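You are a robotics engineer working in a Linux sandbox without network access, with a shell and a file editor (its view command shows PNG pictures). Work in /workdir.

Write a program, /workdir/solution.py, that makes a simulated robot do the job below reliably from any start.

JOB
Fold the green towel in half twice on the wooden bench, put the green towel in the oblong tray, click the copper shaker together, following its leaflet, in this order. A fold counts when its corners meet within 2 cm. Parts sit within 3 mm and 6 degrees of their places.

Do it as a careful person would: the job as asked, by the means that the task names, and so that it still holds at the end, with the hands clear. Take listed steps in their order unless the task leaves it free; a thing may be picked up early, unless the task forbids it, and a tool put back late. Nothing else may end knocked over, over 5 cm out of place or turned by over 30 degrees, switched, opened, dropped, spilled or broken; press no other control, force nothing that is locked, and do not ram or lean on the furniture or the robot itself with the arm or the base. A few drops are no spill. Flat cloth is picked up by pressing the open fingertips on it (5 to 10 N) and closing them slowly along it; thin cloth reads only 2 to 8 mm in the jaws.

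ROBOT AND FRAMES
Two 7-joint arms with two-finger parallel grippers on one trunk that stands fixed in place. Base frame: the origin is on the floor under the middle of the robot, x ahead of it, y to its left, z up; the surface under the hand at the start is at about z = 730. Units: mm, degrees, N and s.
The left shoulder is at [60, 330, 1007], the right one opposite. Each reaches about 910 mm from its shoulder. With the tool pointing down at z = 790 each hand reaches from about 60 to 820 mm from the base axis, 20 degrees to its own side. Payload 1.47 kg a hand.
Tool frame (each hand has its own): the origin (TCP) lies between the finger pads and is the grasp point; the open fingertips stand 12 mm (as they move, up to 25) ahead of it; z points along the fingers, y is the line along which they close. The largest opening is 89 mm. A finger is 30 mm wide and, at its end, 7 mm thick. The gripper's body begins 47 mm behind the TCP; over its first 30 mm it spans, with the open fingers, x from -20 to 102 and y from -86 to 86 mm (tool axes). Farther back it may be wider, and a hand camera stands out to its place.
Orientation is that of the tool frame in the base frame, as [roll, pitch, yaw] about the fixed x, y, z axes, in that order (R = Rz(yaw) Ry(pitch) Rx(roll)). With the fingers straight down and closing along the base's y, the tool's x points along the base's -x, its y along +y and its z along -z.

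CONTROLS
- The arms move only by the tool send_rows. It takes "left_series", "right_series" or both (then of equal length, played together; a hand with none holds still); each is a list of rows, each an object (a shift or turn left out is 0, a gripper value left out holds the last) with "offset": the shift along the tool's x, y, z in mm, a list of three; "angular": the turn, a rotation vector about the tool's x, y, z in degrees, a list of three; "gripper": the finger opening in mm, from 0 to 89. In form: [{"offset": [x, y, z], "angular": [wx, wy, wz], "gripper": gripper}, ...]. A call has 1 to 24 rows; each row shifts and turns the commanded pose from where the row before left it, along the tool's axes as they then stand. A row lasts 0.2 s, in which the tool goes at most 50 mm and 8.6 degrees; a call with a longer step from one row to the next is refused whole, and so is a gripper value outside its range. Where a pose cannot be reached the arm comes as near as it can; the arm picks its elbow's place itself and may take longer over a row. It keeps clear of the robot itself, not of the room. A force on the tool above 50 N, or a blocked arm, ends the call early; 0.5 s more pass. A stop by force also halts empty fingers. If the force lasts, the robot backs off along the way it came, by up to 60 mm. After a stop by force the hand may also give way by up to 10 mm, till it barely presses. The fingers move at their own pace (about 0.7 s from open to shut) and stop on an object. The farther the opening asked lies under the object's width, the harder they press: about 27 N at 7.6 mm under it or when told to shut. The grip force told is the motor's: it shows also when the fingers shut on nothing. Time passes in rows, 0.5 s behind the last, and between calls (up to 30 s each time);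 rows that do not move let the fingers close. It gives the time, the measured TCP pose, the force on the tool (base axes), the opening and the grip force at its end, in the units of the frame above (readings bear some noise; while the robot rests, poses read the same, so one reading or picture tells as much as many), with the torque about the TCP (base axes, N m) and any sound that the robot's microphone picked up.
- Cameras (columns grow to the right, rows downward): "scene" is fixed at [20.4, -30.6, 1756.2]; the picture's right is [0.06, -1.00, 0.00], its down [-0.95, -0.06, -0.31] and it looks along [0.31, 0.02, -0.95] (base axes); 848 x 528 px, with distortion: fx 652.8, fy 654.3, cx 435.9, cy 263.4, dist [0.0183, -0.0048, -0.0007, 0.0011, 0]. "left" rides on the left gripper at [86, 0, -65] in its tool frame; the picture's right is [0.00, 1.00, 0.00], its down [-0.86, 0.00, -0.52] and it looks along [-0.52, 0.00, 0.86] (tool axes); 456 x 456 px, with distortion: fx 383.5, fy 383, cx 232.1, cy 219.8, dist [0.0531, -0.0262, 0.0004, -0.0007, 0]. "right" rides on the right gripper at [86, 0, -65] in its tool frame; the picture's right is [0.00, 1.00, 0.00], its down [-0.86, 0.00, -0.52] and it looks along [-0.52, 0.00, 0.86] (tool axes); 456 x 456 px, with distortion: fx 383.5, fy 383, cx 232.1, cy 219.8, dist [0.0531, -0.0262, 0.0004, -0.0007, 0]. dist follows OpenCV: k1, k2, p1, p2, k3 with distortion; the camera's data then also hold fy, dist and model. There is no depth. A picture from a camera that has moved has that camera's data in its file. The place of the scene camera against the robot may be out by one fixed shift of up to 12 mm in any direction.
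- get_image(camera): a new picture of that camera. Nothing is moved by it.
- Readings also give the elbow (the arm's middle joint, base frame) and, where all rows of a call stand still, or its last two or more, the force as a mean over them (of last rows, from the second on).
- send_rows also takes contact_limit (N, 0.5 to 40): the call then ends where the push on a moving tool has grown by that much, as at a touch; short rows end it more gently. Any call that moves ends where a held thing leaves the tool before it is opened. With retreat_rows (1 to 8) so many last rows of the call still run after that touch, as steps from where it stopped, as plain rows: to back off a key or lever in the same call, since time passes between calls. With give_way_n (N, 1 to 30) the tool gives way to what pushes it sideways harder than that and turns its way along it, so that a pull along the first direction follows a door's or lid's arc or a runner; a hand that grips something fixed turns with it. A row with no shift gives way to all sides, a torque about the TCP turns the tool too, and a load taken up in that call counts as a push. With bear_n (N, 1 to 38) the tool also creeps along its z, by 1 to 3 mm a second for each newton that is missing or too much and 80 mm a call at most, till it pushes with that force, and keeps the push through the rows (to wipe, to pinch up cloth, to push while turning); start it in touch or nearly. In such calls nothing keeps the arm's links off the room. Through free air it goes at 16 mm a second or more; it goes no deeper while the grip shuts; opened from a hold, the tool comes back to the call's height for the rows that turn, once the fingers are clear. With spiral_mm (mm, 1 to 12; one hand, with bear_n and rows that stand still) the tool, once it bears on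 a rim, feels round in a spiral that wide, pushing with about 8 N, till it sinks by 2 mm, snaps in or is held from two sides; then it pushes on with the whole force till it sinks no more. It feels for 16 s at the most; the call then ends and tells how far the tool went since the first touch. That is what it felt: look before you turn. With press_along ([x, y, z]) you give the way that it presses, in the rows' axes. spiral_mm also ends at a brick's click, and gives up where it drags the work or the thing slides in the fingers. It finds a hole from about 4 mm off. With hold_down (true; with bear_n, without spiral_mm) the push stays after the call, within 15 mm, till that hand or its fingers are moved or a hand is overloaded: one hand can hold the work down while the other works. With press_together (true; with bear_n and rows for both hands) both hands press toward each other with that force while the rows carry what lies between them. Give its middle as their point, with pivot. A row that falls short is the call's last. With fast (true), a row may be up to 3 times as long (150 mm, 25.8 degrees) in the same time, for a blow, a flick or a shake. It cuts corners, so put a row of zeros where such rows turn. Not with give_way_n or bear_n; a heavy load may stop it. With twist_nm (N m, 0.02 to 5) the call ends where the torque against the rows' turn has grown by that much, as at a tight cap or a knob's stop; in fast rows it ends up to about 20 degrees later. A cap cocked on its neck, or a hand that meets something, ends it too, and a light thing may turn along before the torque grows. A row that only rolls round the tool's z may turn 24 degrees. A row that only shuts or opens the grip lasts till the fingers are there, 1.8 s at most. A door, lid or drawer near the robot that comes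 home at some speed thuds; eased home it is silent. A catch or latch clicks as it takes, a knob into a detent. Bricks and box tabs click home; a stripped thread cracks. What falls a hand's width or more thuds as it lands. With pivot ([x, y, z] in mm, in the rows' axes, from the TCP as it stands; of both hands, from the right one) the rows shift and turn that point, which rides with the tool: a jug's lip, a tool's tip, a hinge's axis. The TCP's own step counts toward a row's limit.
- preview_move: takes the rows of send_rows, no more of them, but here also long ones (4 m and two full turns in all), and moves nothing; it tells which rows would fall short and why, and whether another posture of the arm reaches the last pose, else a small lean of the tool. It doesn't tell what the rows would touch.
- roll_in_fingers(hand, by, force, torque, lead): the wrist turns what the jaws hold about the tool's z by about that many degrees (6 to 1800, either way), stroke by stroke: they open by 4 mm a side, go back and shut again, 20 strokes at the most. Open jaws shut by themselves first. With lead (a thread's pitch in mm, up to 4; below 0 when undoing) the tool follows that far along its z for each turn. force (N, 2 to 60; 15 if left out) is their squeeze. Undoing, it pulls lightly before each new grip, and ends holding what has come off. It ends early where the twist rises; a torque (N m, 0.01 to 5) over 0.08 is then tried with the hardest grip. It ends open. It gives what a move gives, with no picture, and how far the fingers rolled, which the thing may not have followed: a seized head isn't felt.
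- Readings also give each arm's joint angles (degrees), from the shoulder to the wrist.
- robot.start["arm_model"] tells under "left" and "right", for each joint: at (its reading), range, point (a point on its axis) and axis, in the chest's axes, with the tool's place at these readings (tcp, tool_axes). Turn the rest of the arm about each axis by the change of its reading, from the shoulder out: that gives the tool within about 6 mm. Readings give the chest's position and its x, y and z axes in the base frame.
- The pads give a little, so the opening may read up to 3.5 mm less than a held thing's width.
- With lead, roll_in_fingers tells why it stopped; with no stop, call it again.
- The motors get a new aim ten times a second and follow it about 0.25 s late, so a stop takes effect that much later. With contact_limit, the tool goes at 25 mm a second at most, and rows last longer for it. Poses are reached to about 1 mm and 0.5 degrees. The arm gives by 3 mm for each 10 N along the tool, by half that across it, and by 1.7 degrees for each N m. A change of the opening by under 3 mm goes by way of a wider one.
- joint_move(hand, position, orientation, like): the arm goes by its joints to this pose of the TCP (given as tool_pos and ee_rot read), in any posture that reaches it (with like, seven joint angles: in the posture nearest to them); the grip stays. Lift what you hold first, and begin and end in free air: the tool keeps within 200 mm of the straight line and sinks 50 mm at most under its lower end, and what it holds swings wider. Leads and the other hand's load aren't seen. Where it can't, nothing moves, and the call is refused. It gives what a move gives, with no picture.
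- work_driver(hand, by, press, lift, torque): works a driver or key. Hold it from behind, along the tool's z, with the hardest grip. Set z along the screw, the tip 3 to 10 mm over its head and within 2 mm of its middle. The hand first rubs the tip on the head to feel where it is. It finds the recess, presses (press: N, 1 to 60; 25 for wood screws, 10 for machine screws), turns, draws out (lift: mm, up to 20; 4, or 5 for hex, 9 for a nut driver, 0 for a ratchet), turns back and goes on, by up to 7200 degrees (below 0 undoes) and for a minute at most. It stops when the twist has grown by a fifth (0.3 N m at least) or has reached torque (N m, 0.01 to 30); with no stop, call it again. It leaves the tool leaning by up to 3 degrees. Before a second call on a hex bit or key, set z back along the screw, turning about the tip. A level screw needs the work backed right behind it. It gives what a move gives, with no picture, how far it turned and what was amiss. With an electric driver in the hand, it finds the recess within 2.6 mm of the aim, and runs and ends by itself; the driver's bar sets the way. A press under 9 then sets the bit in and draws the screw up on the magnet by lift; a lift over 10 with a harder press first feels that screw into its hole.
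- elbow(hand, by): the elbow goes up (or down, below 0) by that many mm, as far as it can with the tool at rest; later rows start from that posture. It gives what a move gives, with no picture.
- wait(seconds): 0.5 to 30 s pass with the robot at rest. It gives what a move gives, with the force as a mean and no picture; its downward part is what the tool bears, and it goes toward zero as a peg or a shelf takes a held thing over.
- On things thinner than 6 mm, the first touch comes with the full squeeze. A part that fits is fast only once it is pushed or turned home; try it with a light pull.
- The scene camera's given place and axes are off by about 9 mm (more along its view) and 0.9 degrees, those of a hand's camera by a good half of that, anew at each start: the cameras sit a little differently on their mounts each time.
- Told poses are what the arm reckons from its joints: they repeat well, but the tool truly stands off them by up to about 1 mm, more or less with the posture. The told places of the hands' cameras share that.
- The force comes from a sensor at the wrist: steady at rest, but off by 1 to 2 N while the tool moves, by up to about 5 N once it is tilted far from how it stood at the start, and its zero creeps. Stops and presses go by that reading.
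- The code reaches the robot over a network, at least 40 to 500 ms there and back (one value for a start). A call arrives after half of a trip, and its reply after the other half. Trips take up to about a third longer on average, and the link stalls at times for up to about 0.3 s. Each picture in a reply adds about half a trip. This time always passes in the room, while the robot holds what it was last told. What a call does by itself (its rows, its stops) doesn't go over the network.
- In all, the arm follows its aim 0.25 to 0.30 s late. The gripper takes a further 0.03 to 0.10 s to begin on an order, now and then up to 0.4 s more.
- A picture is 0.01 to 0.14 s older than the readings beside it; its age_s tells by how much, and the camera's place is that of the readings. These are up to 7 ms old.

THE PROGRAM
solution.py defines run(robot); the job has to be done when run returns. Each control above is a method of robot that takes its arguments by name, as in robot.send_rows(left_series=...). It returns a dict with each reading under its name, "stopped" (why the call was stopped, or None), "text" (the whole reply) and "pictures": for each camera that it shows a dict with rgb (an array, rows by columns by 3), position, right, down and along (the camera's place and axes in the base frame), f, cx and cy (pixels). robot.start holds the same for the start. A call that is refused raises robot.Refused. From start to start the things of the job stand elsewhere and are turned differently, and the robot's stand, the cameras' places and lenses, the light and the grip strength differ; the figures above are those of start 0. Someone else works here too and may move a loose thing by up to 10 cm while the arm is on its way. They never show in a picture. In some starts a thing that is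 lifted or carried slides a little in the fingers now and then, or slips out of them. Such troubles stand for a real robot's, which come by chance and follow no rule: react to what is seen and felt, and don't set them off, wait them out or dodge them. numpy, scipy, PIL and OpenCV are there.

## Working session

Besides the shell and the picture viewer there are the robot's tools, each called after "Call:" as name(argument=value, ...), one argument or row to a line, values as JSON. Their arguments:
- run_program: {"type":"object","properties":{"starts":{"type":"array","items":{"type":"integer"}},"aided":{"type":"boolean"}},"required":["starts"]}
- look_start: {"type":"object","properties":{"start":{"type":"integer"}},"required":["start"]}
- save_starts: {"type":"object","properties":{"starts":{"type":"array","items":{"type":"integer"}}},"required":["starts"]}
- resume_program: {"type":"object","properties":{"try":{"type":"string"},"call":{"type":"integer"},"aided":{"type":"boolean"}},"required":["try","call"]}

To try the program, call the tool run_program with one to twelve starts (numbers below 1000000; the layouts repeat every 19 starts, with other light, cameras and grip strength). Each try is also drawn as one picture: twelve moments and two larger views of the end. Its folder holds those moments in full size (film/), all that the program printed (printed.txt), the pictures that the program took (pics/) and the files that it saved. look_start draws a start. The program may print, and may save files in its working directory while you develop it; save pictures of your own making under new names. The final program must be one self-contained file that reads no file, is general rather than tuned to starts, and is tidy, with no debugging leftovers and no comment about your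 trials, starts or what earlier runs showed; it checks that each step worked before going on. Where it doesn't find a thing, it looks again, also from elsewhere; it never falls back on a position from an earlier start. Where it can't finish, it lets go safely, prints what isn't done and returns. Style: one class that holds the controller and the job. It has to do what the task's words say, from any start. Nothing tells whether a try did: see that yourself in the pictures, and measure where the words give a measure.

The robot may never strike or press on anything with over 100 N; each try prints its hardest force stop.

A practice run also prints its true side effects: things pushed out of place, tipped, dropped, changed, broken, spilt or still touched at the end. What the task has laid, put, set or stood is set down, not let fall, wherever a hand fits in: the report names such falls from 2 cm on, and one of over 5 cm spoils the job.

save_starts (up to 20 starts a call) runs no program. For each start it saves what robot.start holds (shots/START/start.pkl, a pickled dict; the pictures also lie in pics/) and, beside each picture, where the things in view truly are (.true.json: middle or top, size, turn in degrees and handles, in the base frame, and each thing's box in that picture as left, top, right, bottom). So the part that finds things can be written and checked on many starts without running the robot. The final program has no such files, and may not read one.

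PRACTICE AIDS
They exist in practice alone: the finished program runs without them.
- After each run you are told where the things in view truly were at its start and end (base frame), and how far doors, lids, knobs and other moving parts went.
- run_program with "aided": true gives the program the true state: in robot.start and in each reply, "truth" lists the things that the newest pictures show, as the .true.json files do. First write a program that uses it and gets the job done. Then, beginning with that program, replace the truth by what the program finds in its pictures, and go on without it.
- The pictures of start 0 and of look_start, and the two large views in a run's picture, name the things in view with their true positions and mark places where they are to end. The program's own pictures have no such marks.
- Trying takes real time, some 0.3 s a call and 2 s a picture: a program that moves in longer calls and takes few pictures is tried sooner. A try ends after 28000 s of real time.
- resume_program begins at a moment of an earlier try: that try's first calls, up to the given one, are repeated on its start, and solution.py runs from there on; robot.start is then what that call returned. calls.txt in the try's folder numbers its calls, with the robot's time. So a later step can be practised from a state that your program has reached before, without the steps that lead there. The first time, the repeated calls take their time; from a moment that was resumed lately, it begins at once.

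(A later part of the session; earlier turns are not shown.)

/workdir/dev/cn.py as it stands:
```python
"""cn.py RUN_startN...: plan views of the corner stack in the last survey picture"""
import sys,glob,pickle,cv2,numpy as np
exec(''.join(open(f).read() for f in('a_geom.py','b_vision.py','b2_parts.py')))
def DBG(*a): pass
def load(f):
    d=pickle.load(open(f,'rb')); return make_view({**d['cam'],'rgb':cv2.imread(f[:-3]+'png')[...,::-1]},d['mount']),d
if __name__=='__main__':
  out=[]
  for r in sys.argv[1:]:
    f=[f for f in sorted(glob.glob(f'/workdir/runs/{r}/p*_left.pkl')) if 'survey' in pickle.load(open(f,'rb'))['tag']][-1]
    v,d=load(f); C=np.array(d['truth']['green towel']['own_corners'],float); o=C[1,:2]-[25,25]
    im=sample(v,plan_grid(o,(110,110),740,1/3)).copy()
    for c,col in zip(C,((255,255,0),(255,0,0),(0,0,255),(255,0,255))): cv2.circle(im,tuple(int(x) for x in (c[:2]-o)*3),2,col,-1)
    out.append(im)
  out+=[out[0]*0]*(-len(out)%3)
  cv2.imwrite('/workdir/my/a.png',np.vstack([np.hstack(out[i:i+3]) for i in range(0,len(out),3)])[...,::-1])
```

View /workdir/my/a.png

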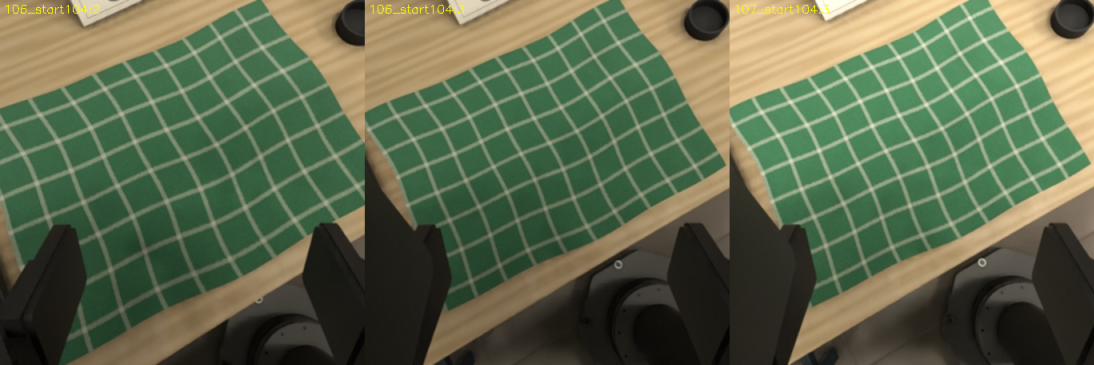

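```bash
cd /workdir/dev; wc -l *.py | tail -70; cat d_towel.py
```

```text
    37 f_main.py
  1278 final_062.py
  1303 final_097.py
    31 g1.py
    12 g10.py
    13 g11.py
    29 g12.py
     9 g13.py
     5 g14.py
     5 g15.py
    13 g16.py
    16 g17.py
    10 g18.py
     9 g19.py
    16 g2.py
     5 g20.py
     7 g21.py
     7 g22.py
    16 g23.py
    11 g24.py
     6 g25.py
     8 g3.py
     5 g4.py
     4 g5.py
    18 g6.py
     7 g7.py
    11 g8.py
    11 g9.py
     9 g_run.py
    80 h_dev.py
    11 ids.py
     7 ids_gen.py
     9 le.py
   236 lib0.py
    18 lint.py
     5 m1.py
    10 mkfinal.py
     2 ml.py
    12 mm.py
     6 mo.py
    36 mock.py
    14 mont.py
     6 obj.py
     6 off.py
    13 pc.py
    11 pp.py
    11 pv.py
    20 s2.py
     5 sq.py
    19 st.py
    18 t1.py
    12 t10.py
     8 t11.py
    11 t12.py
    11 t13.py
    15 t14.py
    14 t15.py
    15 t16.py
     8 t2.py
    15 t3.py
    14 t4.py
    10 t5.py
     8 t6.py
    14 t7.py
    15 t8.py
    14 t9.py
    19 tr.py
   116 vis0.py
    54 x6.py
  8825 total

    # ------------------------------------------------------------ finding the towel and the tray

    def find_towel(self):
        """The towel's rough middle, from the scene camera or else from a hand's."""
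        towel = see_towel(self.look("scene"), (550, 0), span=1400, scale=3.0)
        for hand in HANDS:
            if towel is None:
                spot = self.shoulder[hand] + [450.0, -SIDE[hand] * 130.0]
                towel = see_towel(make_view(self.view_from_above(hand, spot, 490)), spot, span=900, scale=2.0)
                self.park(hand)
        if towel is None:
            raise RuntimeError("the towel is not seen")
        return towel.middle

    def calibrate(self, hand, middle):
        """Find how the hand camera sits on its mount, from three views of the flat towel."""
        out = self.azimuth(hand, middle)
        for turn in (110, 90, 125):
            pictures = [self.view_from_above(hand, middle, 360, out + way * turn, 20.0) for way in (-1, 1)]
            mount = fit_mount([self.view_from_above(hand, middle - [60.0, 0.0], 490, 0.0, 5.0)] + pictures, middle)
            if mount is not None:
                self.mount[hand] = mount
                return
        raise RuntimeError(f"the {hand} camera's views of the towel do not agree")

    def survey_towel(self, hand, middle, layers):
        """Measure the whole towel from above, aiming so far short of it that the fingers hide no corner."""
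        height, short = {1: (490.0, 83.0), 2: (490.0, 40.0), 4: (340.0, 27.0)}[layers]
        for _ in range(4):
            view = make_view(self.view_from_above(hand, middle - [short, 0.0], height), self.mount[hand])
            towel = see_towel(view, middle, BENCH_Z + layers * LAYER)
            if towel and towel.whole and towel.middle[0] > middle[0] - 15 * layers:
                return towel
            middle, height = towel.middle if towel else self.find_towel(), min(height + 80, 520.0)
        raise RuntimeError("the towel is not seen whole")

    def find_tray(self, around):
        for shift in ((-30, 0), (60, 120), (60, -120), (-100, 250)):
            spot = np.asarray(around) + shift
            self.tray = see_tray(make_view(self.view_from_above("left", spot, 450), self.mount["left"]), spot)
            if self.tray:
                self.note_tray(self.tray)
                return self.tray
        raise RuntimeError("the tray is not seen")

    def sight_corner(self, camera, guess, way):
        """The towel's corner that points along `way`, as that camera now sees it close to `guess`."""
        towel = see_towel(self.look(camera), guess, span=200)
        close = towel.outline[np.linalg.norm((towel.outline - guess) * [1, 3], axis=1) < 50] if towel else []
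        return close[np.argmax(close @ way)] if len(close) else guess

    def stayed_behind(self, spot):
        """Whether the scene camera still sees cloth at this spot. From low on the left the lifted end hides it."""
        view = self.look("scene")
        hidden = view.position[1] - spot[1] > 0.7 * (view.position[2] - BENCH_Z)
        towel = None if hidden else see_towel(view, spot, span=200)
        DBG("rest", 999 if towel is None else np.linalg.norm(towel.outline - spot, axis=1).min())
        return towel is not None and np.linalg.norm(towel.outline - spot, axis=1).min() < 25

    # ------------------------------------------------------------ handling cloth

    def touch(self, poses, opening, force, floor=BENCH_Z):
        """Lower the fingertips onto the cloth at these poses and bear on it."""
        low = floor + tips(opening) + 9
        ready = self.move({hand: [(pose(p, low + above, p[3], p[4:]), opening) for above in (50, 12, 0)]
                           for hand, p in poses.items()}, step=35)
        return ready and self.move({hand: [(self.where(hand), opening)] * 9 for hand in poses}, bear_n=force)

    def pinch(self, edges, depth, force, tilt, floor=BENCH_Z):
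        """Gather `depth` of cloth from an edge into the jaws: one finger pins it, the other sweeps it in.

        `edges` gives for each hand the point on the edge, the way out from the towel and the heading.
        """
        opening = depth + 6.0
        back = depth - opening / 2 - tips(opening) * np.sin(np.radians(tilt))
        poses = {hand: pose(point - outward * back, 0, heading, lean(bearing(-outward), tilt))
                 for hand, (point, outward, heading) in edges.items()}
        if not self.touch(poses, opening, force, floor):
            return False
        widths = np.append(np.linspace(opening, 0, int(opening / 5) + 3)[1:], [0, 0])
        self.move({hand: [(shifted(self.where(hand), edges[hand][1] * (w - opening) / 2,
                                   0.8 * (tips(max(w, 19)) - tips(opening))), w)
                          for w in widths] for hand in edges}, bear_n=force)
        self.note(f"pinched w{[self.width(hand) for hand in edges]}")
        return all(self.width(hand) > 1.0 for hand in edges)

    def peel(self, starts, ends, height, low, parts):
        """Peel the held edge back and carry it along these parts of an arch that ends `low` above the bench."""
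        return self.move({hand: [(pose(start[:2] + (ends[hand] - start[:2]) * part,
                                       BENCH_Z + 6 + tips(0) + height * np.sin(np.pi * part) + (low - 6) * part,
                                       start[3]), 0.0) for part in parts] for hand, start in starts.items()}, step=25)

    def lay(self, ends, onward, low):
        """Lower the held edge to `low` at `ends` and let go, the trailing finger standing still."""
        down = {hand: pose(end, low + tips(0), self.where(hand)[3]) for hand, end in ends.items()}
        self.move({hand: [(p, 0.0)] for hand, p in down.items()}, step=8)
        self.note("down")
        self.move({hand: [(shifted(p, onward * opening / 2, up), opening)
                          for opening, up in ((11, 0), (22, 0), (33, 0), (44, 0), (44, 15), (44, 60))]
                   for hand, p in down.items()}, step=15)
        self.note("opened")

    def spread(self, strokes, length, floor=BENCH_Z):
        """Smooth `length` of cloth out: one finger pins it, the other strokes lightly away from that one.

        `strokes` gives for each hand the stroke's end, its way and the heading.
        """
        tilt, force = 3.0, 6.0
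        poses = {hand: pose(end - onward * length, 0, heading, lean(bearing(onward), tilt))
                 for hand, (end, onward, heading) in strokes.items()}
        if self.touch(poses, 4.0, force, floor):
            widths = np.append(np.linspace(4, length, int(length / 5))[1:], [length] * 2)
            self.move({hand: [(shifted(self.where(hand), strokes[hand][1] * (w - 4) / 2,
                                       tips(w) - tips(4) + np.radians(tilt) * (w - 4) / 2), w)
                              for w in widths] for hand in strokes}, bear_n=force)
        self.rise(strokes, 80)

    def slide(self, ways, turn=0.0, opening=70.0, force=5.0, floor=BENCH_Z):
        """Press the open fingers on the towel, slide it and then turn it; `ways` gives each hand's start and shift."""
        starts = {hand: start for hand, (start, _) in ways.items()}
        self.rise(starts, 140)
        if (all([self.swing(hand, pose(p, BENCH_Z + 180, p[3])) for hand, p in starts.items()])
                and self.touch(starts, opening, force, floor + 5)):
            for turned in sorted({0.0, turn}, key=abs):
                self.move({hand: [(pose(p[:2] + shift, self.where(hand)[2], p[3] + turned), None)]
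                           for hand, (p, shift) in ways.items()}, step=10, turn=7.6, bear_n=force)
        self.rise(starts)
        self.note(f"slid {[np.round(w[1]).tolist() for w in ways.values()]}".replace("[","(").replace("]",")"))

    def shift_corners(self, towel, end, left, right):
        """Bear on the wide towel close to its far (end 1) or near (-1) corners and shift these as given."""
        self.slide({hand: (pose(corner(towel, end, side) - 70 * (end * towel.ahead + side * towel.left), 0,
                                bearing(-side * towel.left)), shift)
                    for hand, side, shift in (("right", -1, right), ("left", 1, left))})

    # ------------------------------------------------------------ the towel's steps

    def draw_near(self, towel, bench_edge):
        """Slide the flat towel, if need be, so that its far edge is in reach and it is clear of leaflet and tray."""
        too_far = max(distance(corner(towel, 1, side) - 55 * side * towel.left, self.shoulder[hand]) - REACH
                      for hand, side in SIDE.items())
        too_close = 50 - cKDTree(towel.outline).query(self.leaflet)[0].min(initial=1000.0)
        pull = max(min(max(too_far, too_close), towel.outline[:, 0].min() - bench_edge - 15), 0.0)
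        gap = off_tray(self.tray, towel.outline).min()
        shift = -pull * towel.ahead - (17 - gap if gap < 8 else 0.0) * self.tray.left
        DBG("pull", too_far, too_close, gap, shift)
        if np.linalg.norm(shift) < 9:
            return towel
        self.shift_corners(towel, -1, shift, shift)
        self.park("left")
        return self.survey_towel("right", towel.middle + shift, 1)

    def pull_tray_off(self, towel, caught):
        """Hold the towel down close to where it is caught, pull the tray off it by the rim and set the tray back."""
        tray, heading = self.tray, bearing(self.tray.ahead)
        spots = [caught - inset * tray.left for inset in range(60, 380, 10)]
        spot = next((spot for spot in spots if distance(spot, self.shoulder["right"]) < REACH - 35), spots[-1])
        along = np.clip((caught - tray.middle) @ tray.ahead, -98.0, 98.0)
        rim = pose(tray.middle + along * tray.ahead + (TRAY_SIZE[1] / 2 - 2) * tray.left,
                   TRAY_FLOOR_Z + 4 + tips(19), heading)
        self.swing("right", pose(spot, BENCH_Z + 180, heading))
        self.swing("left", shifted(rim, z=150))
        if (self.move({"left": [(shifted(rim, z=up), 44.0) for up in (60, 20, 0)] + [(rim, 0.0)] * 3}, step=25)
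                and self.touch({"right": pose(spot, 0, heading)}, 0.0, 10.0)):
            self.move({"right": [(self.where("right"), None)] * 8}, bear_n=36, hold_down=True)
            hardest = 0.0
            for gone in range(8, 73, 4):
                moved = self.move({"left": [(shifted(rim, gone * tray.left), 0.0)]})
                pull = -tray.left @ self.state["left_force"][:2]
                hardest = max(hardest, pull)
                self.note(f"tug {gone} {pull:.1f} {self.state['right_force']}")
                if not moved or pull < hardest / 4 - 2 or pull > 40:
                    break
            self.move({"left": [(shifted(rim, min(gone, 22) * tray.left), 0.0)]}, step=8)
        self.grip(["left"], 44.0)
        self.rise(HANDS)

    def free_towel(self, towel):
        """Make sure that the towel's edge has not stayed caught at the tray; gives the towel as it then lies."""
        for _ in range(3):
            gaps = off_tray(self.tray, towel.outline)
            DBG("free", gaps.min())
            if gaps.min() > 6:
                return towel
            self.pull_tray_off(towel, towel.outline[np.argmin(gaps)])
            self.note("freed")
            self.park("right")
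            self.find_tray(self.tray.middle)
            self.park("left")
            towel = self.survey_towel("right", towel.middle, 1)
        raise RuntimeError("the towel does not come free of the tray")

    def flatten(self, towel):
        """Draw the far corners apart if the edge between them lies in wrinkles; gives the towel as it then lies."""
        for _ in range(2):
            slack = towel.sides[2] - distance(corner(towel, 1, 1), corner(towel, 1, -1))
            DBG("slack", slack)
            if slack > 10:
                self.shift_corners(towel, 1, np.zeros(2), -slack * towel.left)
                self.park("left")
                towel = self.survey_towel("right", towel.middle, 1)
        return towel

    def first_fold(self, towel, creased):
        """Bring the far edge onto the near one with both hands; gives the folded towel.

        A creased towel is held closer to its corners, which would else follow the crease.
        """
        depth, usual = 38.0, 28 if creased else 55
        for inset, thinnest, thickest in ((usual, 2.0, 6.0), (usual - 7, 2.0, 6.0), (usual + 7, 1.0, 9.0)):
            edges = {hand: (edge_point(towel, corner(towel, 1, side) - side * inset * towel.left, towel.ahead),
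                            towel.ahead, bearing(-side * towel.left)) for hand, side in (("right", -1), ("left", 1))}
            for hand, (point, _, heading) in edges.items():
                self.swing(hand, pose(point - 70 * towel.ahead, BENCH_Z + 250, heading))
            if self.pinch(edges, depth, 7.0, 0.0) and all(thinnest < self.width(hand) < thickest for hand in HANDS):
                break
            self.lay({hand: self.where(hand) for hand in HANDS}, towel.ahead, BENCH_Z + 8)
            self.rise(HANDS)
            self.park("left")
            towel = self.survey_towel("right", towel.middle, 1)
        else:
            raise RuntimeError("the towel's far edge does not come into the jaws")

        # The upper layer is laid a little long on the left: drooping over the lower one, it keeps that from creeping.
        near = {hand: corner(towel, -1, side) for hand, side in SIDE.items()}
        holds = {hand: (3 - side * inset) * towel.left
                 + ((corner(towel, 1, side) - edges[hand][0]) @ towel.ahead + depth - 3.5 - 3 * side) * towel.ahead
                 for hand, side in SIDE.items()}
        self.peel({hand: self.where(hand) for hand in HANDS},
                  {hand: near[hand] + holds[hand] + 10 * towel.ahead for hand in HANDS}, 60, 50, ARCH)
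        self.note("over")
        near = {hand: self.sight_corner(hand, near[hand], side * towel.left - towel.ahead)
                for hand, side in SIDE.items()}
        self.lay({hand: near[hand] + holds[hand] for hand in HANDS}, -towel.ahead, BENCH_Z + 16)
        self.spread({hand: (near[hand] - 40 * side * towel.left + 2 * towel.ahead, -towel.ahead, edges[hand][2])
                     for hand, side in SIDE.items()}, 80)
        self.note("FOLD1")
        self.rise(HANDS)
        self.park("right")
        strip = self.survey_towel("left", towel.middle - towel.sides[0] / 4 * towel.ahead, 2)
        DBG("sides", towel.sides, strip.sides)
        if np.abs(strip.sides * [2, 2, 1] - towel.sides).max() > FOLD_SLACK:
            raise RuntimeError("the corners of the first fold do not meet")
        return strip

    def make_room(self, towel, bench_edge):
        """Slide the once folded towel, if need be, so that it is on the bench with room for a hand at both ends."""
        hold = pose(corner(towel, -1, -1) + 66 * towel.ahead + 17 * towel.left, BENCH_Z + tips(46),
                    bearing(towel.ahead))
        points, outline = self.obstacles(PARTS[0]), cKDTree(towel.outline)

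        def merit(shift):
            gaps = [10, room(shifted(hold, shift), 48, points)]
            gaps += [outline.query(self.places[part.name] - shift)[0] - part.size / 2 + 4
                     for part in PARTS if part.name in self.places]
            from_tray = off_tray(self.tray, towel.outline + shift).min()
            from_edge = towel.outline[:, 0].min() + shift[0] - bench_edge
            return 3 * min(gaps) + min(4 * from_tray, from_tray, 16) + min(from_edge, 3) - np.linalg.norm(shift) / 5

        best = max((np.array([x, y], float) for x in range(0, 91, 10) for y in range(-30, 51, 5)), key=merit)
        DBG("room", best, merit(best), merit(np.zeros(2)))
        if merit(best) < merit(np.zeros(2)) + 4:
            return towel
        self.park("left")
        self.shift_corners(towel, -1, best, best)
        self.park("right")
        return self.survey_towel("left", towel.middle + best, 2)

    def second_fold(self, towel):
        """Bring the right end onto the left one; gives the folded towel."""
        hand = min(HANDS, key=lambda h: distance(corner(towel, -1, -SIDE[h]), self.shoulder[h]))
        if hand == "right":
            self.park("left")
            towel = self.survey_towel(hand, towel.middle, 2)
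        sides = towel.sides
        for retries, (depth, lane, tilt, thickest) in enumerate(END_PINCHES):
            right, heading = -towel.left, bearing(towel.ahead)
            near, free = corner(towel, -1, 1), corner(towel, -1, -1)
            point = edge_point(towel, free + lane * towel.ahead, right)
            self.swing(hand, pose(point - 20 * right, BENCH_Z + 200, heading))
            held = self.pinch({hand: (point, right, heading)}, depth, 8.0, tilt) and 2.8 < self.width(hand) < thickest
            # A thick pleat unrolls short and a creased one long; the drag into the tray will draw the upper half ahead.
            from_fold = distance(self.where(hand), edge_point(towel, self.where(hand)[:2], towel.ahead))
            end = (edge_point(towel, near + 22 * towel.ahead, towel.left)
                   + (depth + 1 - self.width(hand) + 3 * min(retries, 1)) * right)
            end = edge_point(towel, end, towel.ahead) - (from_fold + 4) * towel.ahead
            arch = ({hand: self.where(hand)}, {hand: end + 20 * right}, 95, 40)
            if held:
                tip = self.sight_corner("scene", free, right - towel.ahead)
                self.peel(*arch, ARCH[:4])
                self.note("lifted")
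                if not self.stayed_behind(tip):
                    break
            self.lay(arch[0], right, BENCH_Z + 10)
            towel = self.survey_towel(hand, towel.middle, 2)
        else:
            raise RuntimeError("the two layers of the towel's end do not come into the jaws")

        self.peel(*arch, ARCH[4:])
        self.lay({hand: end}, towel.left, BENCH_Z + 16)
        for along in (lane, 25, 125):
            self.spread({hand: (near + along * towel.ahead + 6 * right, towel.left, heading)}, 84, BENCH_Z + 5)
        self.note("FOLD2")
        self.park("right")
        folded = self.survey_towel("left", towel.middle + sides[2] / 4 * towel.left, 4)
        DBG("sides", sides * [1, 1, 0.5], folded.sides)
        if np.abs(folded.sides * [1, 1, 2] - sides).max() > FOLD_SLACK:
            raise RuntimeError("the corners of the second fold do not meet")
        return folded

    def turn_to_tray(self, towel):
        """Slide the folded towel beside the tray and turn its long fold toward it; gives the towel."""
        tray = self.find_tray(self.tray.middle)
        place = tray.middle - 290 * tray.left
        turn = 90 + bearing(tray.ahead) - bearing(towel.ahead)
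        out = self.azimuth("left", (place + towel.middle) / 2)
        self.slide({"left": (pose(towel.middle, 0, out - turn / 2), place - towel.middle)}, turn)
        towel = self.survey_towel("left", place, 4)
        if towel.sides[0] < towel.sides[2]:
            raise RuntimeError("the towel has not turned to fit the tray")
        return towel

    def lay_in_tray(self, towel):
        """Draw the towel in over the rim by a deep pinch of its long fold, and pat that down; gives the towel."""
        for depth, lane, thinnest in FOLD_PINCHES:
            tray, point = self.tray, edge_point(towel, towel.middle + lane * towel.ahead, towel.left)
            width = (point - edge_point(towel, point, -towel.left)) @ towel.left
            floor = TRAY_FLOOR_Z if off_tray(tray, point) < 0 else BENCH_Z
            self.swing("left", pose(point - 40 * towel.left, BENCH_Z + 170, bearing(towel.ahead)))
            held = self.pinch({"left": (point, towel.left, bearing(towel.ahead))}, depth, 10.0, 2.0, floor)
            lifted = pose(self.where("left"), BENCH_Z + 54 + tips(0), bearing(tray.ahead) + 3)
            held = held and self.move({"left": [(lifted, 0.0)]}, step=10)
            self.note(f"lifted w{self.width('left')}")
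            if held and self.width("left") > thinnest:
                end = tray.middle + lane * tray.ahead + (width / 2 - depth + 18) * tray.left
                self.move({"left": [(pose(end - 30 * tray.left, lifted[2], lifted[3]), 0.0)]}, step=10)
                self.lay({"left": end}, tray.left, TRAY_FLOOR_Z + 17)
                self.note("TRAY")
                hump = pose(end + (depth - 42) * tray.left, 0, bearing(tray.left))
                self.slide({"left": (hump, np.zeros(2))}, opening=35.0, force=6.0, floor=TRAY_FLOOR_Z + 3)
                self.note("EVENpat")
            else:
                end = lifted[:2] + 10 * tray.left
                self.lay({"left": end}, tray.left, floor + 17)
                self.note("TRAY")
            towel = self.survey_towel("left", end - 30 * tray.left, 4)
            tray = self.find_tray(tray.middle)
            DBG("inside", off_tray(tray, towel.outline).max(), towel.sides)
            if off_tray(tray, towel.outline).max() < 12:
                return towel
        raise RuntimeError("the towel does not lie inside the tray")

    def even_up(self, towel, flat):
        """Stroke the upper layers back over the lowest one, if the rim has held that back, till the corners meet."""
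        for allowed in (18.0, 19.0, 20.0, np.inf):
            top, way = see_top_corner(towel, flat, TRAY_FLOOR_Z + 5 * LAYER)
            DBG("short", way)
            if np.linalg.norm(way) < allowed or -way @ towel.left < 9:
                break
            start = pose(top + 52 * towel.ahead + 28 * towel.left, 0, bearing(towel.left))
            shift = 0.9 * (way @ towel.left + 4) * towel.left
            self.slide({"left": (start, shift)}, opening=10.0, force=4.0, floor=TRAY_FLOOR_Z)
            self.note("EVEN")
            towel = self.survey_towel("left", towel.middle, 4)
        if np.linalg.norm(way) > FOLD_SLACK:
            raise RuntimeError("the towel's corners no longer meet")
```

```bash
cd /workdir/dev; cat g25.py; cat bd.sh; cat mm.py; cat mkfinal.py
```

```text
def run(robot):
    s=Dev(robot); V=s.V=VAR; s.mount.update({h:np.array(m) for h,m in V['M'].items()}); s.look('left')
    mid=np.array(s.truth['green towel']['centre'][:2]); t=s.survey_towel('left',mid,4); s.note('before')
    for c,dx,dy,hd,w,F,sx,sy in V['ops']:
        p=pose(s.corners()[c,:2]+dx*t.ahead+dy*t.left,0,bearing(t.ahead)+hd)
        s.slide({'left':(p,sx*t.ahead+sy*t.left)},opening=w,force=F,floor=TRAY_FLOOR_Z); t=s.survey_towel('left',mid,4)
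#!/bin/bash
cd /workdir/dev; (cat a_geom.py b_vision.py b2_parts.py b3_corner.py c_ctrl.py d_towel.py e_shaker.py f_main.py ids_gen.py armgen.py h_dev.py; echo "VAR=$2"; cat $1) > ../solution.py; python3 -m py_compile ../solution.py
python3 lint.py ../solution.py
"""mm.py RUN_startN: both mounts as a dict"""
import sys,glob,pickle,json
d=f'/workdir/runs/{sys.argv[1]}'
if glob.glob(d+'/p*_left.pkl'):
    print({h:pickle.load(open(sorted(glob.glob(f'{d}/p*_{h}.pkl'))[-1],'rb'))['mount'].round(3).tolist() for h in('left','right')})
else:
    exec(open('cn.py').read().split("if __name__")[0]); o={}
    for h in HANDS:
        P=[{**json.load(open(f)),'rgb':cv2.imread(f[:-4]+'png')[...,::-1]} for f in sorted(glob.glob(f'{d}/pics/*_{h}.json'))[1:4]]
        v=make_view(P[2]); m=see_towel(v,on_plane(v,[v.matrix[:2,2]],732)[0],span=900,scale=2).middle
        o[h]=fit_mount([P[2],P[0],P[1]],m).round(3).tolist()
    print(o)
import re
s=''.join(open(f).read() for f in 'a_geom.py b_vision.py b3_corner.py b2_parts.py c_ctrl.py d_towel.py e_shaker.py f_main.py g_run.py'.split())
s=s.replace(' + self.bias(part)','').replace('if self.V.get("shaker", 1): ','')
s=''.join(l for l in s.splitlines(True) if not re.match(r'\s*(DBG\(|self\.note\(|self\.note_tray\(|self\.pt\(|way = self\.drop\()',l))
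s=re.sub(r'\n{4,}','\n\n\n',s)
assert not re.search(r'DBG|self\.V\b|note|self\.pt|truth|bias',s)
open('/workdir/solution.py','w').write(s); compile(s,'s','exec')
for i,l in enumerate(s.split('\n'),1):
    if len(l)>120 or l!=l.rstrip(): print('LONG',i,len(l),l.strip()[:70])
print(s.count('\n'),'lines')
```

```bash
cd /workdir/dev; tail -5 ../runs/104_start104/calls.txt | cut -c1-150; wc -l ../runs/104_start104/calls.txt; ./bd.sh g25.py "dict(M=$(python3 mm.py 103_start104),ops=[(1,20,6,0,0,4,0,20)])"
```

```text
146 283.9 s send_rows
147 286.6 s joint_move
148 286.6 s get_image
149 287.9 s joint_move
150 288.0 s get_image
150 ../runs/104_start104/calls.txt
```

Call:
resume_program(
  try="104_start104",
  call=150,
  aided=true,
)

```text
start 104: the program ran to its end; ended at 301 s after 11 calls; force stops 0; side effects: none; picture: runs/108_start104/film.png
truly, at the start (base frame, mm): green towel middle [534.0, 84.0, 731.0], its own corners [[697.0, 295.0, 731.0], [397.0, 305.0, 731.0], [378.0, -117.0, 731.0], [678.0, -127.0, 732.0]], 100% lying open; wooden bench top [649.0, -201.0, 730.0], turned 90.0 degrees; shaker boot middle [574.0, -214.0, 739.0], turned 88.0 degrees; shaker tin middle [545.0, -310.0, 774.0], turned -145.0 degrees; strainer middle [430.0, -239.0, 737.0], turned 93.0 degrees; shaker dome middle [692.0, -240.0, 751.0], turned 143.0 degrees; shaker cap middle [414.0, -318.0, 739.0], turned 138.0 degrees; blue box inner wall middle [528.0, -401.0, 731.0], turned to 0.0 degrees (shut 90.0, open 0.0); blue box wall top middle [528.0, -428.0, 731.0], turned to -0.0 degrees (shut 90.0, open 0.0); blue box front wall middle [528.0, -455.0, 731.0], turned to -0.0 degrees (shut 90.0, open 0.0); brandy middle [712.0, -379.0,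 739.0], turned -90.0 degrees; blue box left front ear middle [644.0, -454.0, 731.0], turned to -0.0 degrees (shut 90.0, open 0.0); blue box right front ear middle [413.0, -454.0, 731.0], turned to -0.0 degrees (shut 90.0, open 0.0); curacao middle [712.0, -484.0, 739.0], turned -90.0 degrees; blue box middle [528.0, -566.0, 731.0], turned -180.0 degrees; blue box left side middle [644.0, -566.0, 731.0], turned to 0.0 degrees (shut 90.0, open 0.0)
truly, at the end (base frame, mm): green towel middle [556.0, 401.0, 741.0], its own corners [[451.0, 344.0, 736.0], [462.0, 314.0, 735.0], [457.0, 346.0, 741.0], [448.0, 348.0, 739.0]], 27% lying open; wooden bench top [649.0, -201.0, 730.0], turned 90.0 degrees; tray top [559.0, 409.0, 734.0], turned -90.0 degrees; shaker boot middle [574.0, -214.0, 739.0], turned 88.0 degrees; shaker tin middle [545.0, -310.0, 774.0], turned -145.0 degrees; strainer middle [430.0, -239.0, 737.0], turned 93.0 degrees; shaker dome middle [692.0, -240.0, 751.0], turned 143.0 degrees; shaker cap middle [414.0, -318.0, 739.0], turned 138.0 degrees; oblong tray middle [559.0, 409.0, 740.0], turned -90.0 degrees; ring handle middle [505.0, 630.0, 760.0], turned 90.0 degrees; green shot cup middle [590.0, 630.0, 758.0], turned 90.0 degrees; blue box right front ear middle [413.0, -454.0, 731.0], turned to -0.0 degrees (shut 90.0, open 0.0); blue box right side middle [413.0, -566.0, 731.0], turned to 0.0 degrees (shut 90.0, open 0.0); yellow shot cup middle [670.0, 630.0, 758.0], turned 90.0 degrees; blue shot cup middle [590.0, 705.0, 758.0], turned 90.0 degrees; blue box front wall middle [528.0, -455.0, 731.0], turned to -0.0 degrees (shut 90.0, open 0.0)
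truly, parts that move: blue box inner wall turns from 90 (shut) to 0 (open) degrees: 0 at the start, 0 to 0 on the way, 0 at the end; blue box wall top turns from 90 (shut) to 0 (open) degrees: -0 at the start, -0 to -0 on the way, -0 at the end; blue box front wall turns from 90 (shut) to 0 (open) degrees: -0 at the start, -0 to -0 on the way, -0 at the end; blue box left front ear turns from 90 (shut) to 0 (open) degrees: -0 at the start, -0 to -0 on the way, -0 at the end; blue box right front ear turns from 90 (shut) to 0 (open) degrees: -0 at the start, -0 to -0 on the way, -0 at the end; blue box left side turns from 90 (shut) to 0 (open) degrees: 0 at the start, 0 to 0 on the way, 0 at the end; blue box right side turns from 90 (shut) to 0 (open) degrees: 0 at the start, 0 to 0 on the way, 0 at the end; blue box right back ear turns from 90 (shut) to 0 (open) degrees: 0 at the start, 0 to 0 on the way, 0 at the end
```

```bash
cd /workdir/dev; ls ../runs/108_start104 ../runs/108_start104/pics; cat ../runs/108_start104/log.txt | cut -c1-220; cat le.py; cat mo.py; cat h_dev.py
```

```text
../runs/108_start104:
calls.txt
film
film.png
log.txt
p001_left.pkl
p001_left.png
p002_left.pkl
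p002_left.png
p003_left.pkl
p003_left.png
pics
printed.txt
solution.py

../runs/108_start104/pics:
186_left.json
186_left.png
187_left.json
187_left.png
189_left.json
189_left.png
197_left.json
197_left.png
#1 PIC p001_left run<<module>
#2 [view_from_above<survey_towel] joint_move t=289.4 l [502.3, 400.8, 972.3] [0, 0, -28] F[0.0, -1.1, 0.4] w88.8 g0.0 J[-9, -21, -1, 148, 10, 25, -18] M[0.15, 0.04, 0.08]
#3 PIC p002_left view_from_above<survey_towel
  towel before NL [462, 314, 735] FL-NL [-10, 29, 2] NR-NL [-4, 28, 6] FR-NR [-9, 4, -1] top 768 open 0.27 span 35 35
#4 [slide<run] joint_move t=291.0 l [480.8, 322.6, 910.4] [8, 0, 0] F[-0.2, 0.3, -0.2] w88.8 g0.0 J[0, -5, 1, 132, 0, 53, 9] M[-0.04, -0.03, 0.0]
#5 [touch<slide]  t=292.8 l [481.3, 322.3, 771.9] [8, 0, 0] F[0.2, 0.1, 0.1] w0.0 g20.6 J[0, 12, 1, 139, 0, 29, 10] M[0.0, 0.03, 0.0]
#6 [touch<slide] B t=295.2 l [481.5, 322.3, 766.2] [8, 0, 0] F[-0.9, 0.0, 2.6] w0.0 g20.6 J[0, 13, 1, 139, 0, 28, 10] M[-0.01, 0.0, -0.02]
#7 [slide<run] B t=296.4 l [478.3, 342.5, 763.1] [8, 0, 0] F[0.0, -0.2, 0.3] w0.0 g20.3 J[-2, 13, 0, 140, 0, 26, 6] M[0.01, 0.01, 0.0]
#8 [rise<slide]  t=298.0 l [477.7, 343.3, 950.0] [8, 0, 0] F[-0.2, 0.0, -0.2] w0.0 g20.2 J[-2, -9, 0, 130, 0, 59, 6] M[0.02, -0.03, 0.0]
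  towel slid ((-3.0, 20.0)) NL [462, 314, 735] FL-NL [-11, 30, 1] NR-NL [-5, 32, 6] FR-NR [-9, 2, -2] top 768 open 0.27 span 37 37
#9 [grip<view_from_above]  t=299.8 l [478.1, 343.3, 950.5] [8, 0, 0] F[-0.2, 0.0, -0.2] w88.8 g0.1 J[-2, -9, 0, 130, 0, 59, 6] M[0.02, -0.03, 0.0]
#10 [view_from_above<survey_towel] joint_move t=301.3 l [501.8, 400.0, 972.6] [0, 0, -28] F[-0.2, -1.0, 0.3] w88.8 g0.0 J[-9, -21, -1, 148, 10, 26, -18] M[0.14, -0.01, 0.07]
#11 PIC p003_left view_from_above<survey_towel
"""le.py RUN: last towel survey of each start, as a plan view"""
import sys
exec(open('cn.py').read().split("if __name__")[0]); out=[]
for r in sys.argv[1:]:
 for d in sorted(glob.glob(f'/workdir/runs/{r}_*')):
    p=[l.split()[2] for l in open(d+'/log.txt') if 'PIC' in l and 'survey_towel' in l][-1]; v,k=load(f'{d}/{p}.pkl'); t=k['truth']['green towel']
    im=sample(v,plan_grid(np.array(t['centre'][:2])-[135,110],(270,220),742,1/1.35)).transpose(1,0,2)[::-1,::-1].copy()
    cv2.putText(im,f"{d[-11:]} {t['lies_open']} {t['top_z']:.0f}",(4,16),0,0.5,(255,255,0),1); out.append(im)
n=min(len(out),4); out+=[out[0]*0]*(-len(out)%n); cv2.imwrite('/workdir/my/a.png',np.vstack([np.hstack(out[i:i+n]) for i in range(0,len(out),n)])[...,::-1])
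"""mo.py RUN_startN:pic..: raw pictures side by side"""
import sys,glob,cv2,numpy as np
a=[cv2.imread(glob.glob(f'/workdir/runs/{x.split(":")[0]}/p{int(x.split(":")[1]):03d}_*.png')[0]) for x in sys.argv[1:]]
n=3 if len(a)<=6 else 4; s=456 if n==3 else 330; a=[cv2.resize(i,(s,s),interpolation=cv2.INTER_AREA) for i in a]
for i,x in zip(a,sys.argv[1:]): cv2.putText(i,x,(4,16),0,0.5,(0,255,255),1)
a+=[a[0]*0]*(-len(a)%n); cv2.imwrite('/workdir/my/a.png',np.vstack([np.hstack(a[i:i+n]) for i in range(0,len(a),n)]))

import time, pickle
class Dev(Job):
    npic=0; ncall=0; t0=time.time()
    def __init__(s,robot):
        s.k=start_id(robot)
        if 'arm_model' not in robot.start: robot.start['arm_model']=ARM
        super().__init__(robot); s.truth={}; s.learn(robot.start)
    def learn(s,reply):
        for t in reply.get('truth') or []: s.truth[t['name']]=t
    def tagof(s):
        import sys
        f=sys._getframe(2); n=[]
        while f and len(n)<2:
            if f.f_code.co_name not in('call','move','swing','picture','look','<listcomp>','<dictcomp>'): n.append(f.f_code.co_name)
            f=f.f_back
        return '<'.join(n)
    def call(s,control,**a):
        tag=s.tagof()
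        try: reply=super().call(control,**a)
        except s.robot.Refused as e:
            print('REFUSED',tag,control,str(e)[:300]); raise
        s.learn(reply); s.ncall+=1
        if control=='get_image':
            cam=a['camera']; p=dict(reply['pictures'][cam]); s.npic+=1
            name=f'p{s.npic:03d}_{cam}'
            cv2.imwrite(name+'.png',p.pop('rgb')[...,::-1])
            pickle.dump(dict(cam=p,state={k:v for k,v in s.state.items() if k not in('pictures','truth','arm_model')},truth=dict(s.truth),tag=tag,mount=s.mount[cam]),open(name+'.pkl','wb'))
            print(f'#{s.ncall} PIC',name,tag)
        elif control!='preview_move':
            hs=[h for h in HANDS if h+'_series' in a or a.get('hand')==h]
            L=reply; I=lambda v:[int(round(x)) for x in v]
            print(f"#{s.ncall} [{tag}] {'' if control=='send_rows' else control}{'B' if 'bear_n' in a else ''} t={L['time_s']}",' | '.join(f"{h[0]} {np.round(s.where(h)[:3],1).tolist()} {I(s.where(h)[3:])} F{L[h+'_force']} w{L[h+'_grip_width']} g{L[h+'_grasp_force']} J{I(L[h+'_joint angles'])} M{L[h+'_moment']}" for h in hs))
            ex=[l for l in L['text'].split('\n') if not l.startswith(("left_","right_","chest","time_s","left joints","right joints"))]
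            if ex: print('    !!',' / '.join(ex)[:500])
        return reply
    def corners(s):
        return np.array(s.truth['green towel']['own_corners'],float) if 'green towel' in s.truth else np.zeros((4,3))
    def note(s,tag):
        if 'green towel' not in s.truth: return 0
        if not any(t['name']=='green towel' for t in s.state.get('truth') or []): tag+='(stale)'
        t=s.truth['green towel']; C=s.corners(); d=max(np.linalg.norm(a-b) for a in C for b in C); e=max(distance(a,b) for a in C for b in C)
        I=lambda v:[int(round(x)) for x in v]
        print('  towel',tag,'NL',I(C[1]),'FL-NL',I(C[0]-C[1]),'NR-NL',I(C[2]-C[1]),'FR-NR',I(C[3]-C[2]),'top',int(t.get('top_z',0)),'open',t['lies_open'],'span',round(d),round(e))
        return d
    def pt(s,tag,*ps):
        o=[]
        for p in ps:
            t=s.truth.get(NAMES[p.name])
            if t: o.append(f"{p.name} {[int(x) for x in t['centre'][:2]+t['foot_top_z']]} t{t['tilt']}"+(f" err{(s.places[p.name]-t['centre'][:2]).round(1).tolist()}" if tag[:2] in('si','su') else ''))
        print('  parts',tag,' | '.join(o))
    V={}; dropped=()
    def bring_part(s,part,top,around,clearing):
        n=s.V.get('tip',{}).get(part.name,0)
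        if n:
            if not {part.name,top.name}<=set(s.places): s.find_parts(top,around)
            pts=s.obstacles(top,part); here=s.places[part.name]; out=s.azimuth('right',here); spot=clearing+[0,-70]; az=s.azimuth('right',spot)-85
            g=max((waist_grasp(part,0,here,h,-28) for h in out+np.arange(-120,121,15)),key=lambda p:min(room(p,part.size+18,pts),20)-abs(p[3]-out)/30)
            for i in range(n):
                s.rise(['right']); s.swing('right',pose(g,950,g[3],g[4:])); r=waist_grasp(part,(91,180)[i],spot,az,(63,68)[i])
                if s.pick(part,g,False):
                    s.move({'right':[(p,None) for p in(shifted(g,z=8),pose(g,900,g[3]),pose(r,900,az),shifted(r,z=40))]},step=20); s.lower(shifted(r,z=-15),3,3)
                s.let_go(part); s.pt('INJECT',part); g=waist_grasp(part,91,np.array(s.truth[NAMES[part.name]]['centre'][:2]),az,-21)
            s.places={}
        return super().bring_part(part,top,around,clearing)
    def drop(s,part,way):
        how=s.V.get('drop',{}).get(part.name)
        if how is None or part.name in s.dropped: return way
        s.dropped+=(part.name,); g=way[0]
        if how==0: pts=[(p,None) for p in way[:2]]+[((way[1]*2+way[2])/3,None),(way[2],89),(way[2],89)]
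        else:
            a=pose(g,g[2]+110,g[3],lean(g[3],how)); pts=[(g,None),(pose(g,a[2],g[3]),None),(a,None),(a,89),(a,89)]
        s.move({'right':pts},step=20); s.move({'right':[(s.where('right'),part.size-20)]*6}); s.pt('INJECT',part)
        return [s.where('right')]
    def note_tray(s,t):
        if 'tray' in s.truth: print('  tray err',(t.middle-s.truth['tray']['top'][:2]).round(),round(bearing(t.ahead)-wrap(s.truth['tray']['yaw']+90,180)),s.truth['tray']['top'][:2])
    def bias(s,part): return s.V.get('off',0)*direction(s.k*47+PARTS.index(part)*100)
def DBG(*a): print('   dbg',*[np.round(x,2) if not isinstance(x,str) else x for x in a])
NAMES=dict(boot='shaker boot',tin='shaker tin',strainer='strainer',dome='shaker dome',cap='shaker cap')
FF=0.8; TWIST=0
```

```bash
cd /workdir/dev; python3 mo.py 108_start104:2 108_start104:3; ./bd.sh g25.py "dict(M=$(python3 mm.py 103_start104),ops=[(2,25,28,90,10,9,0,-22)])"
```

```text
(no output)
```

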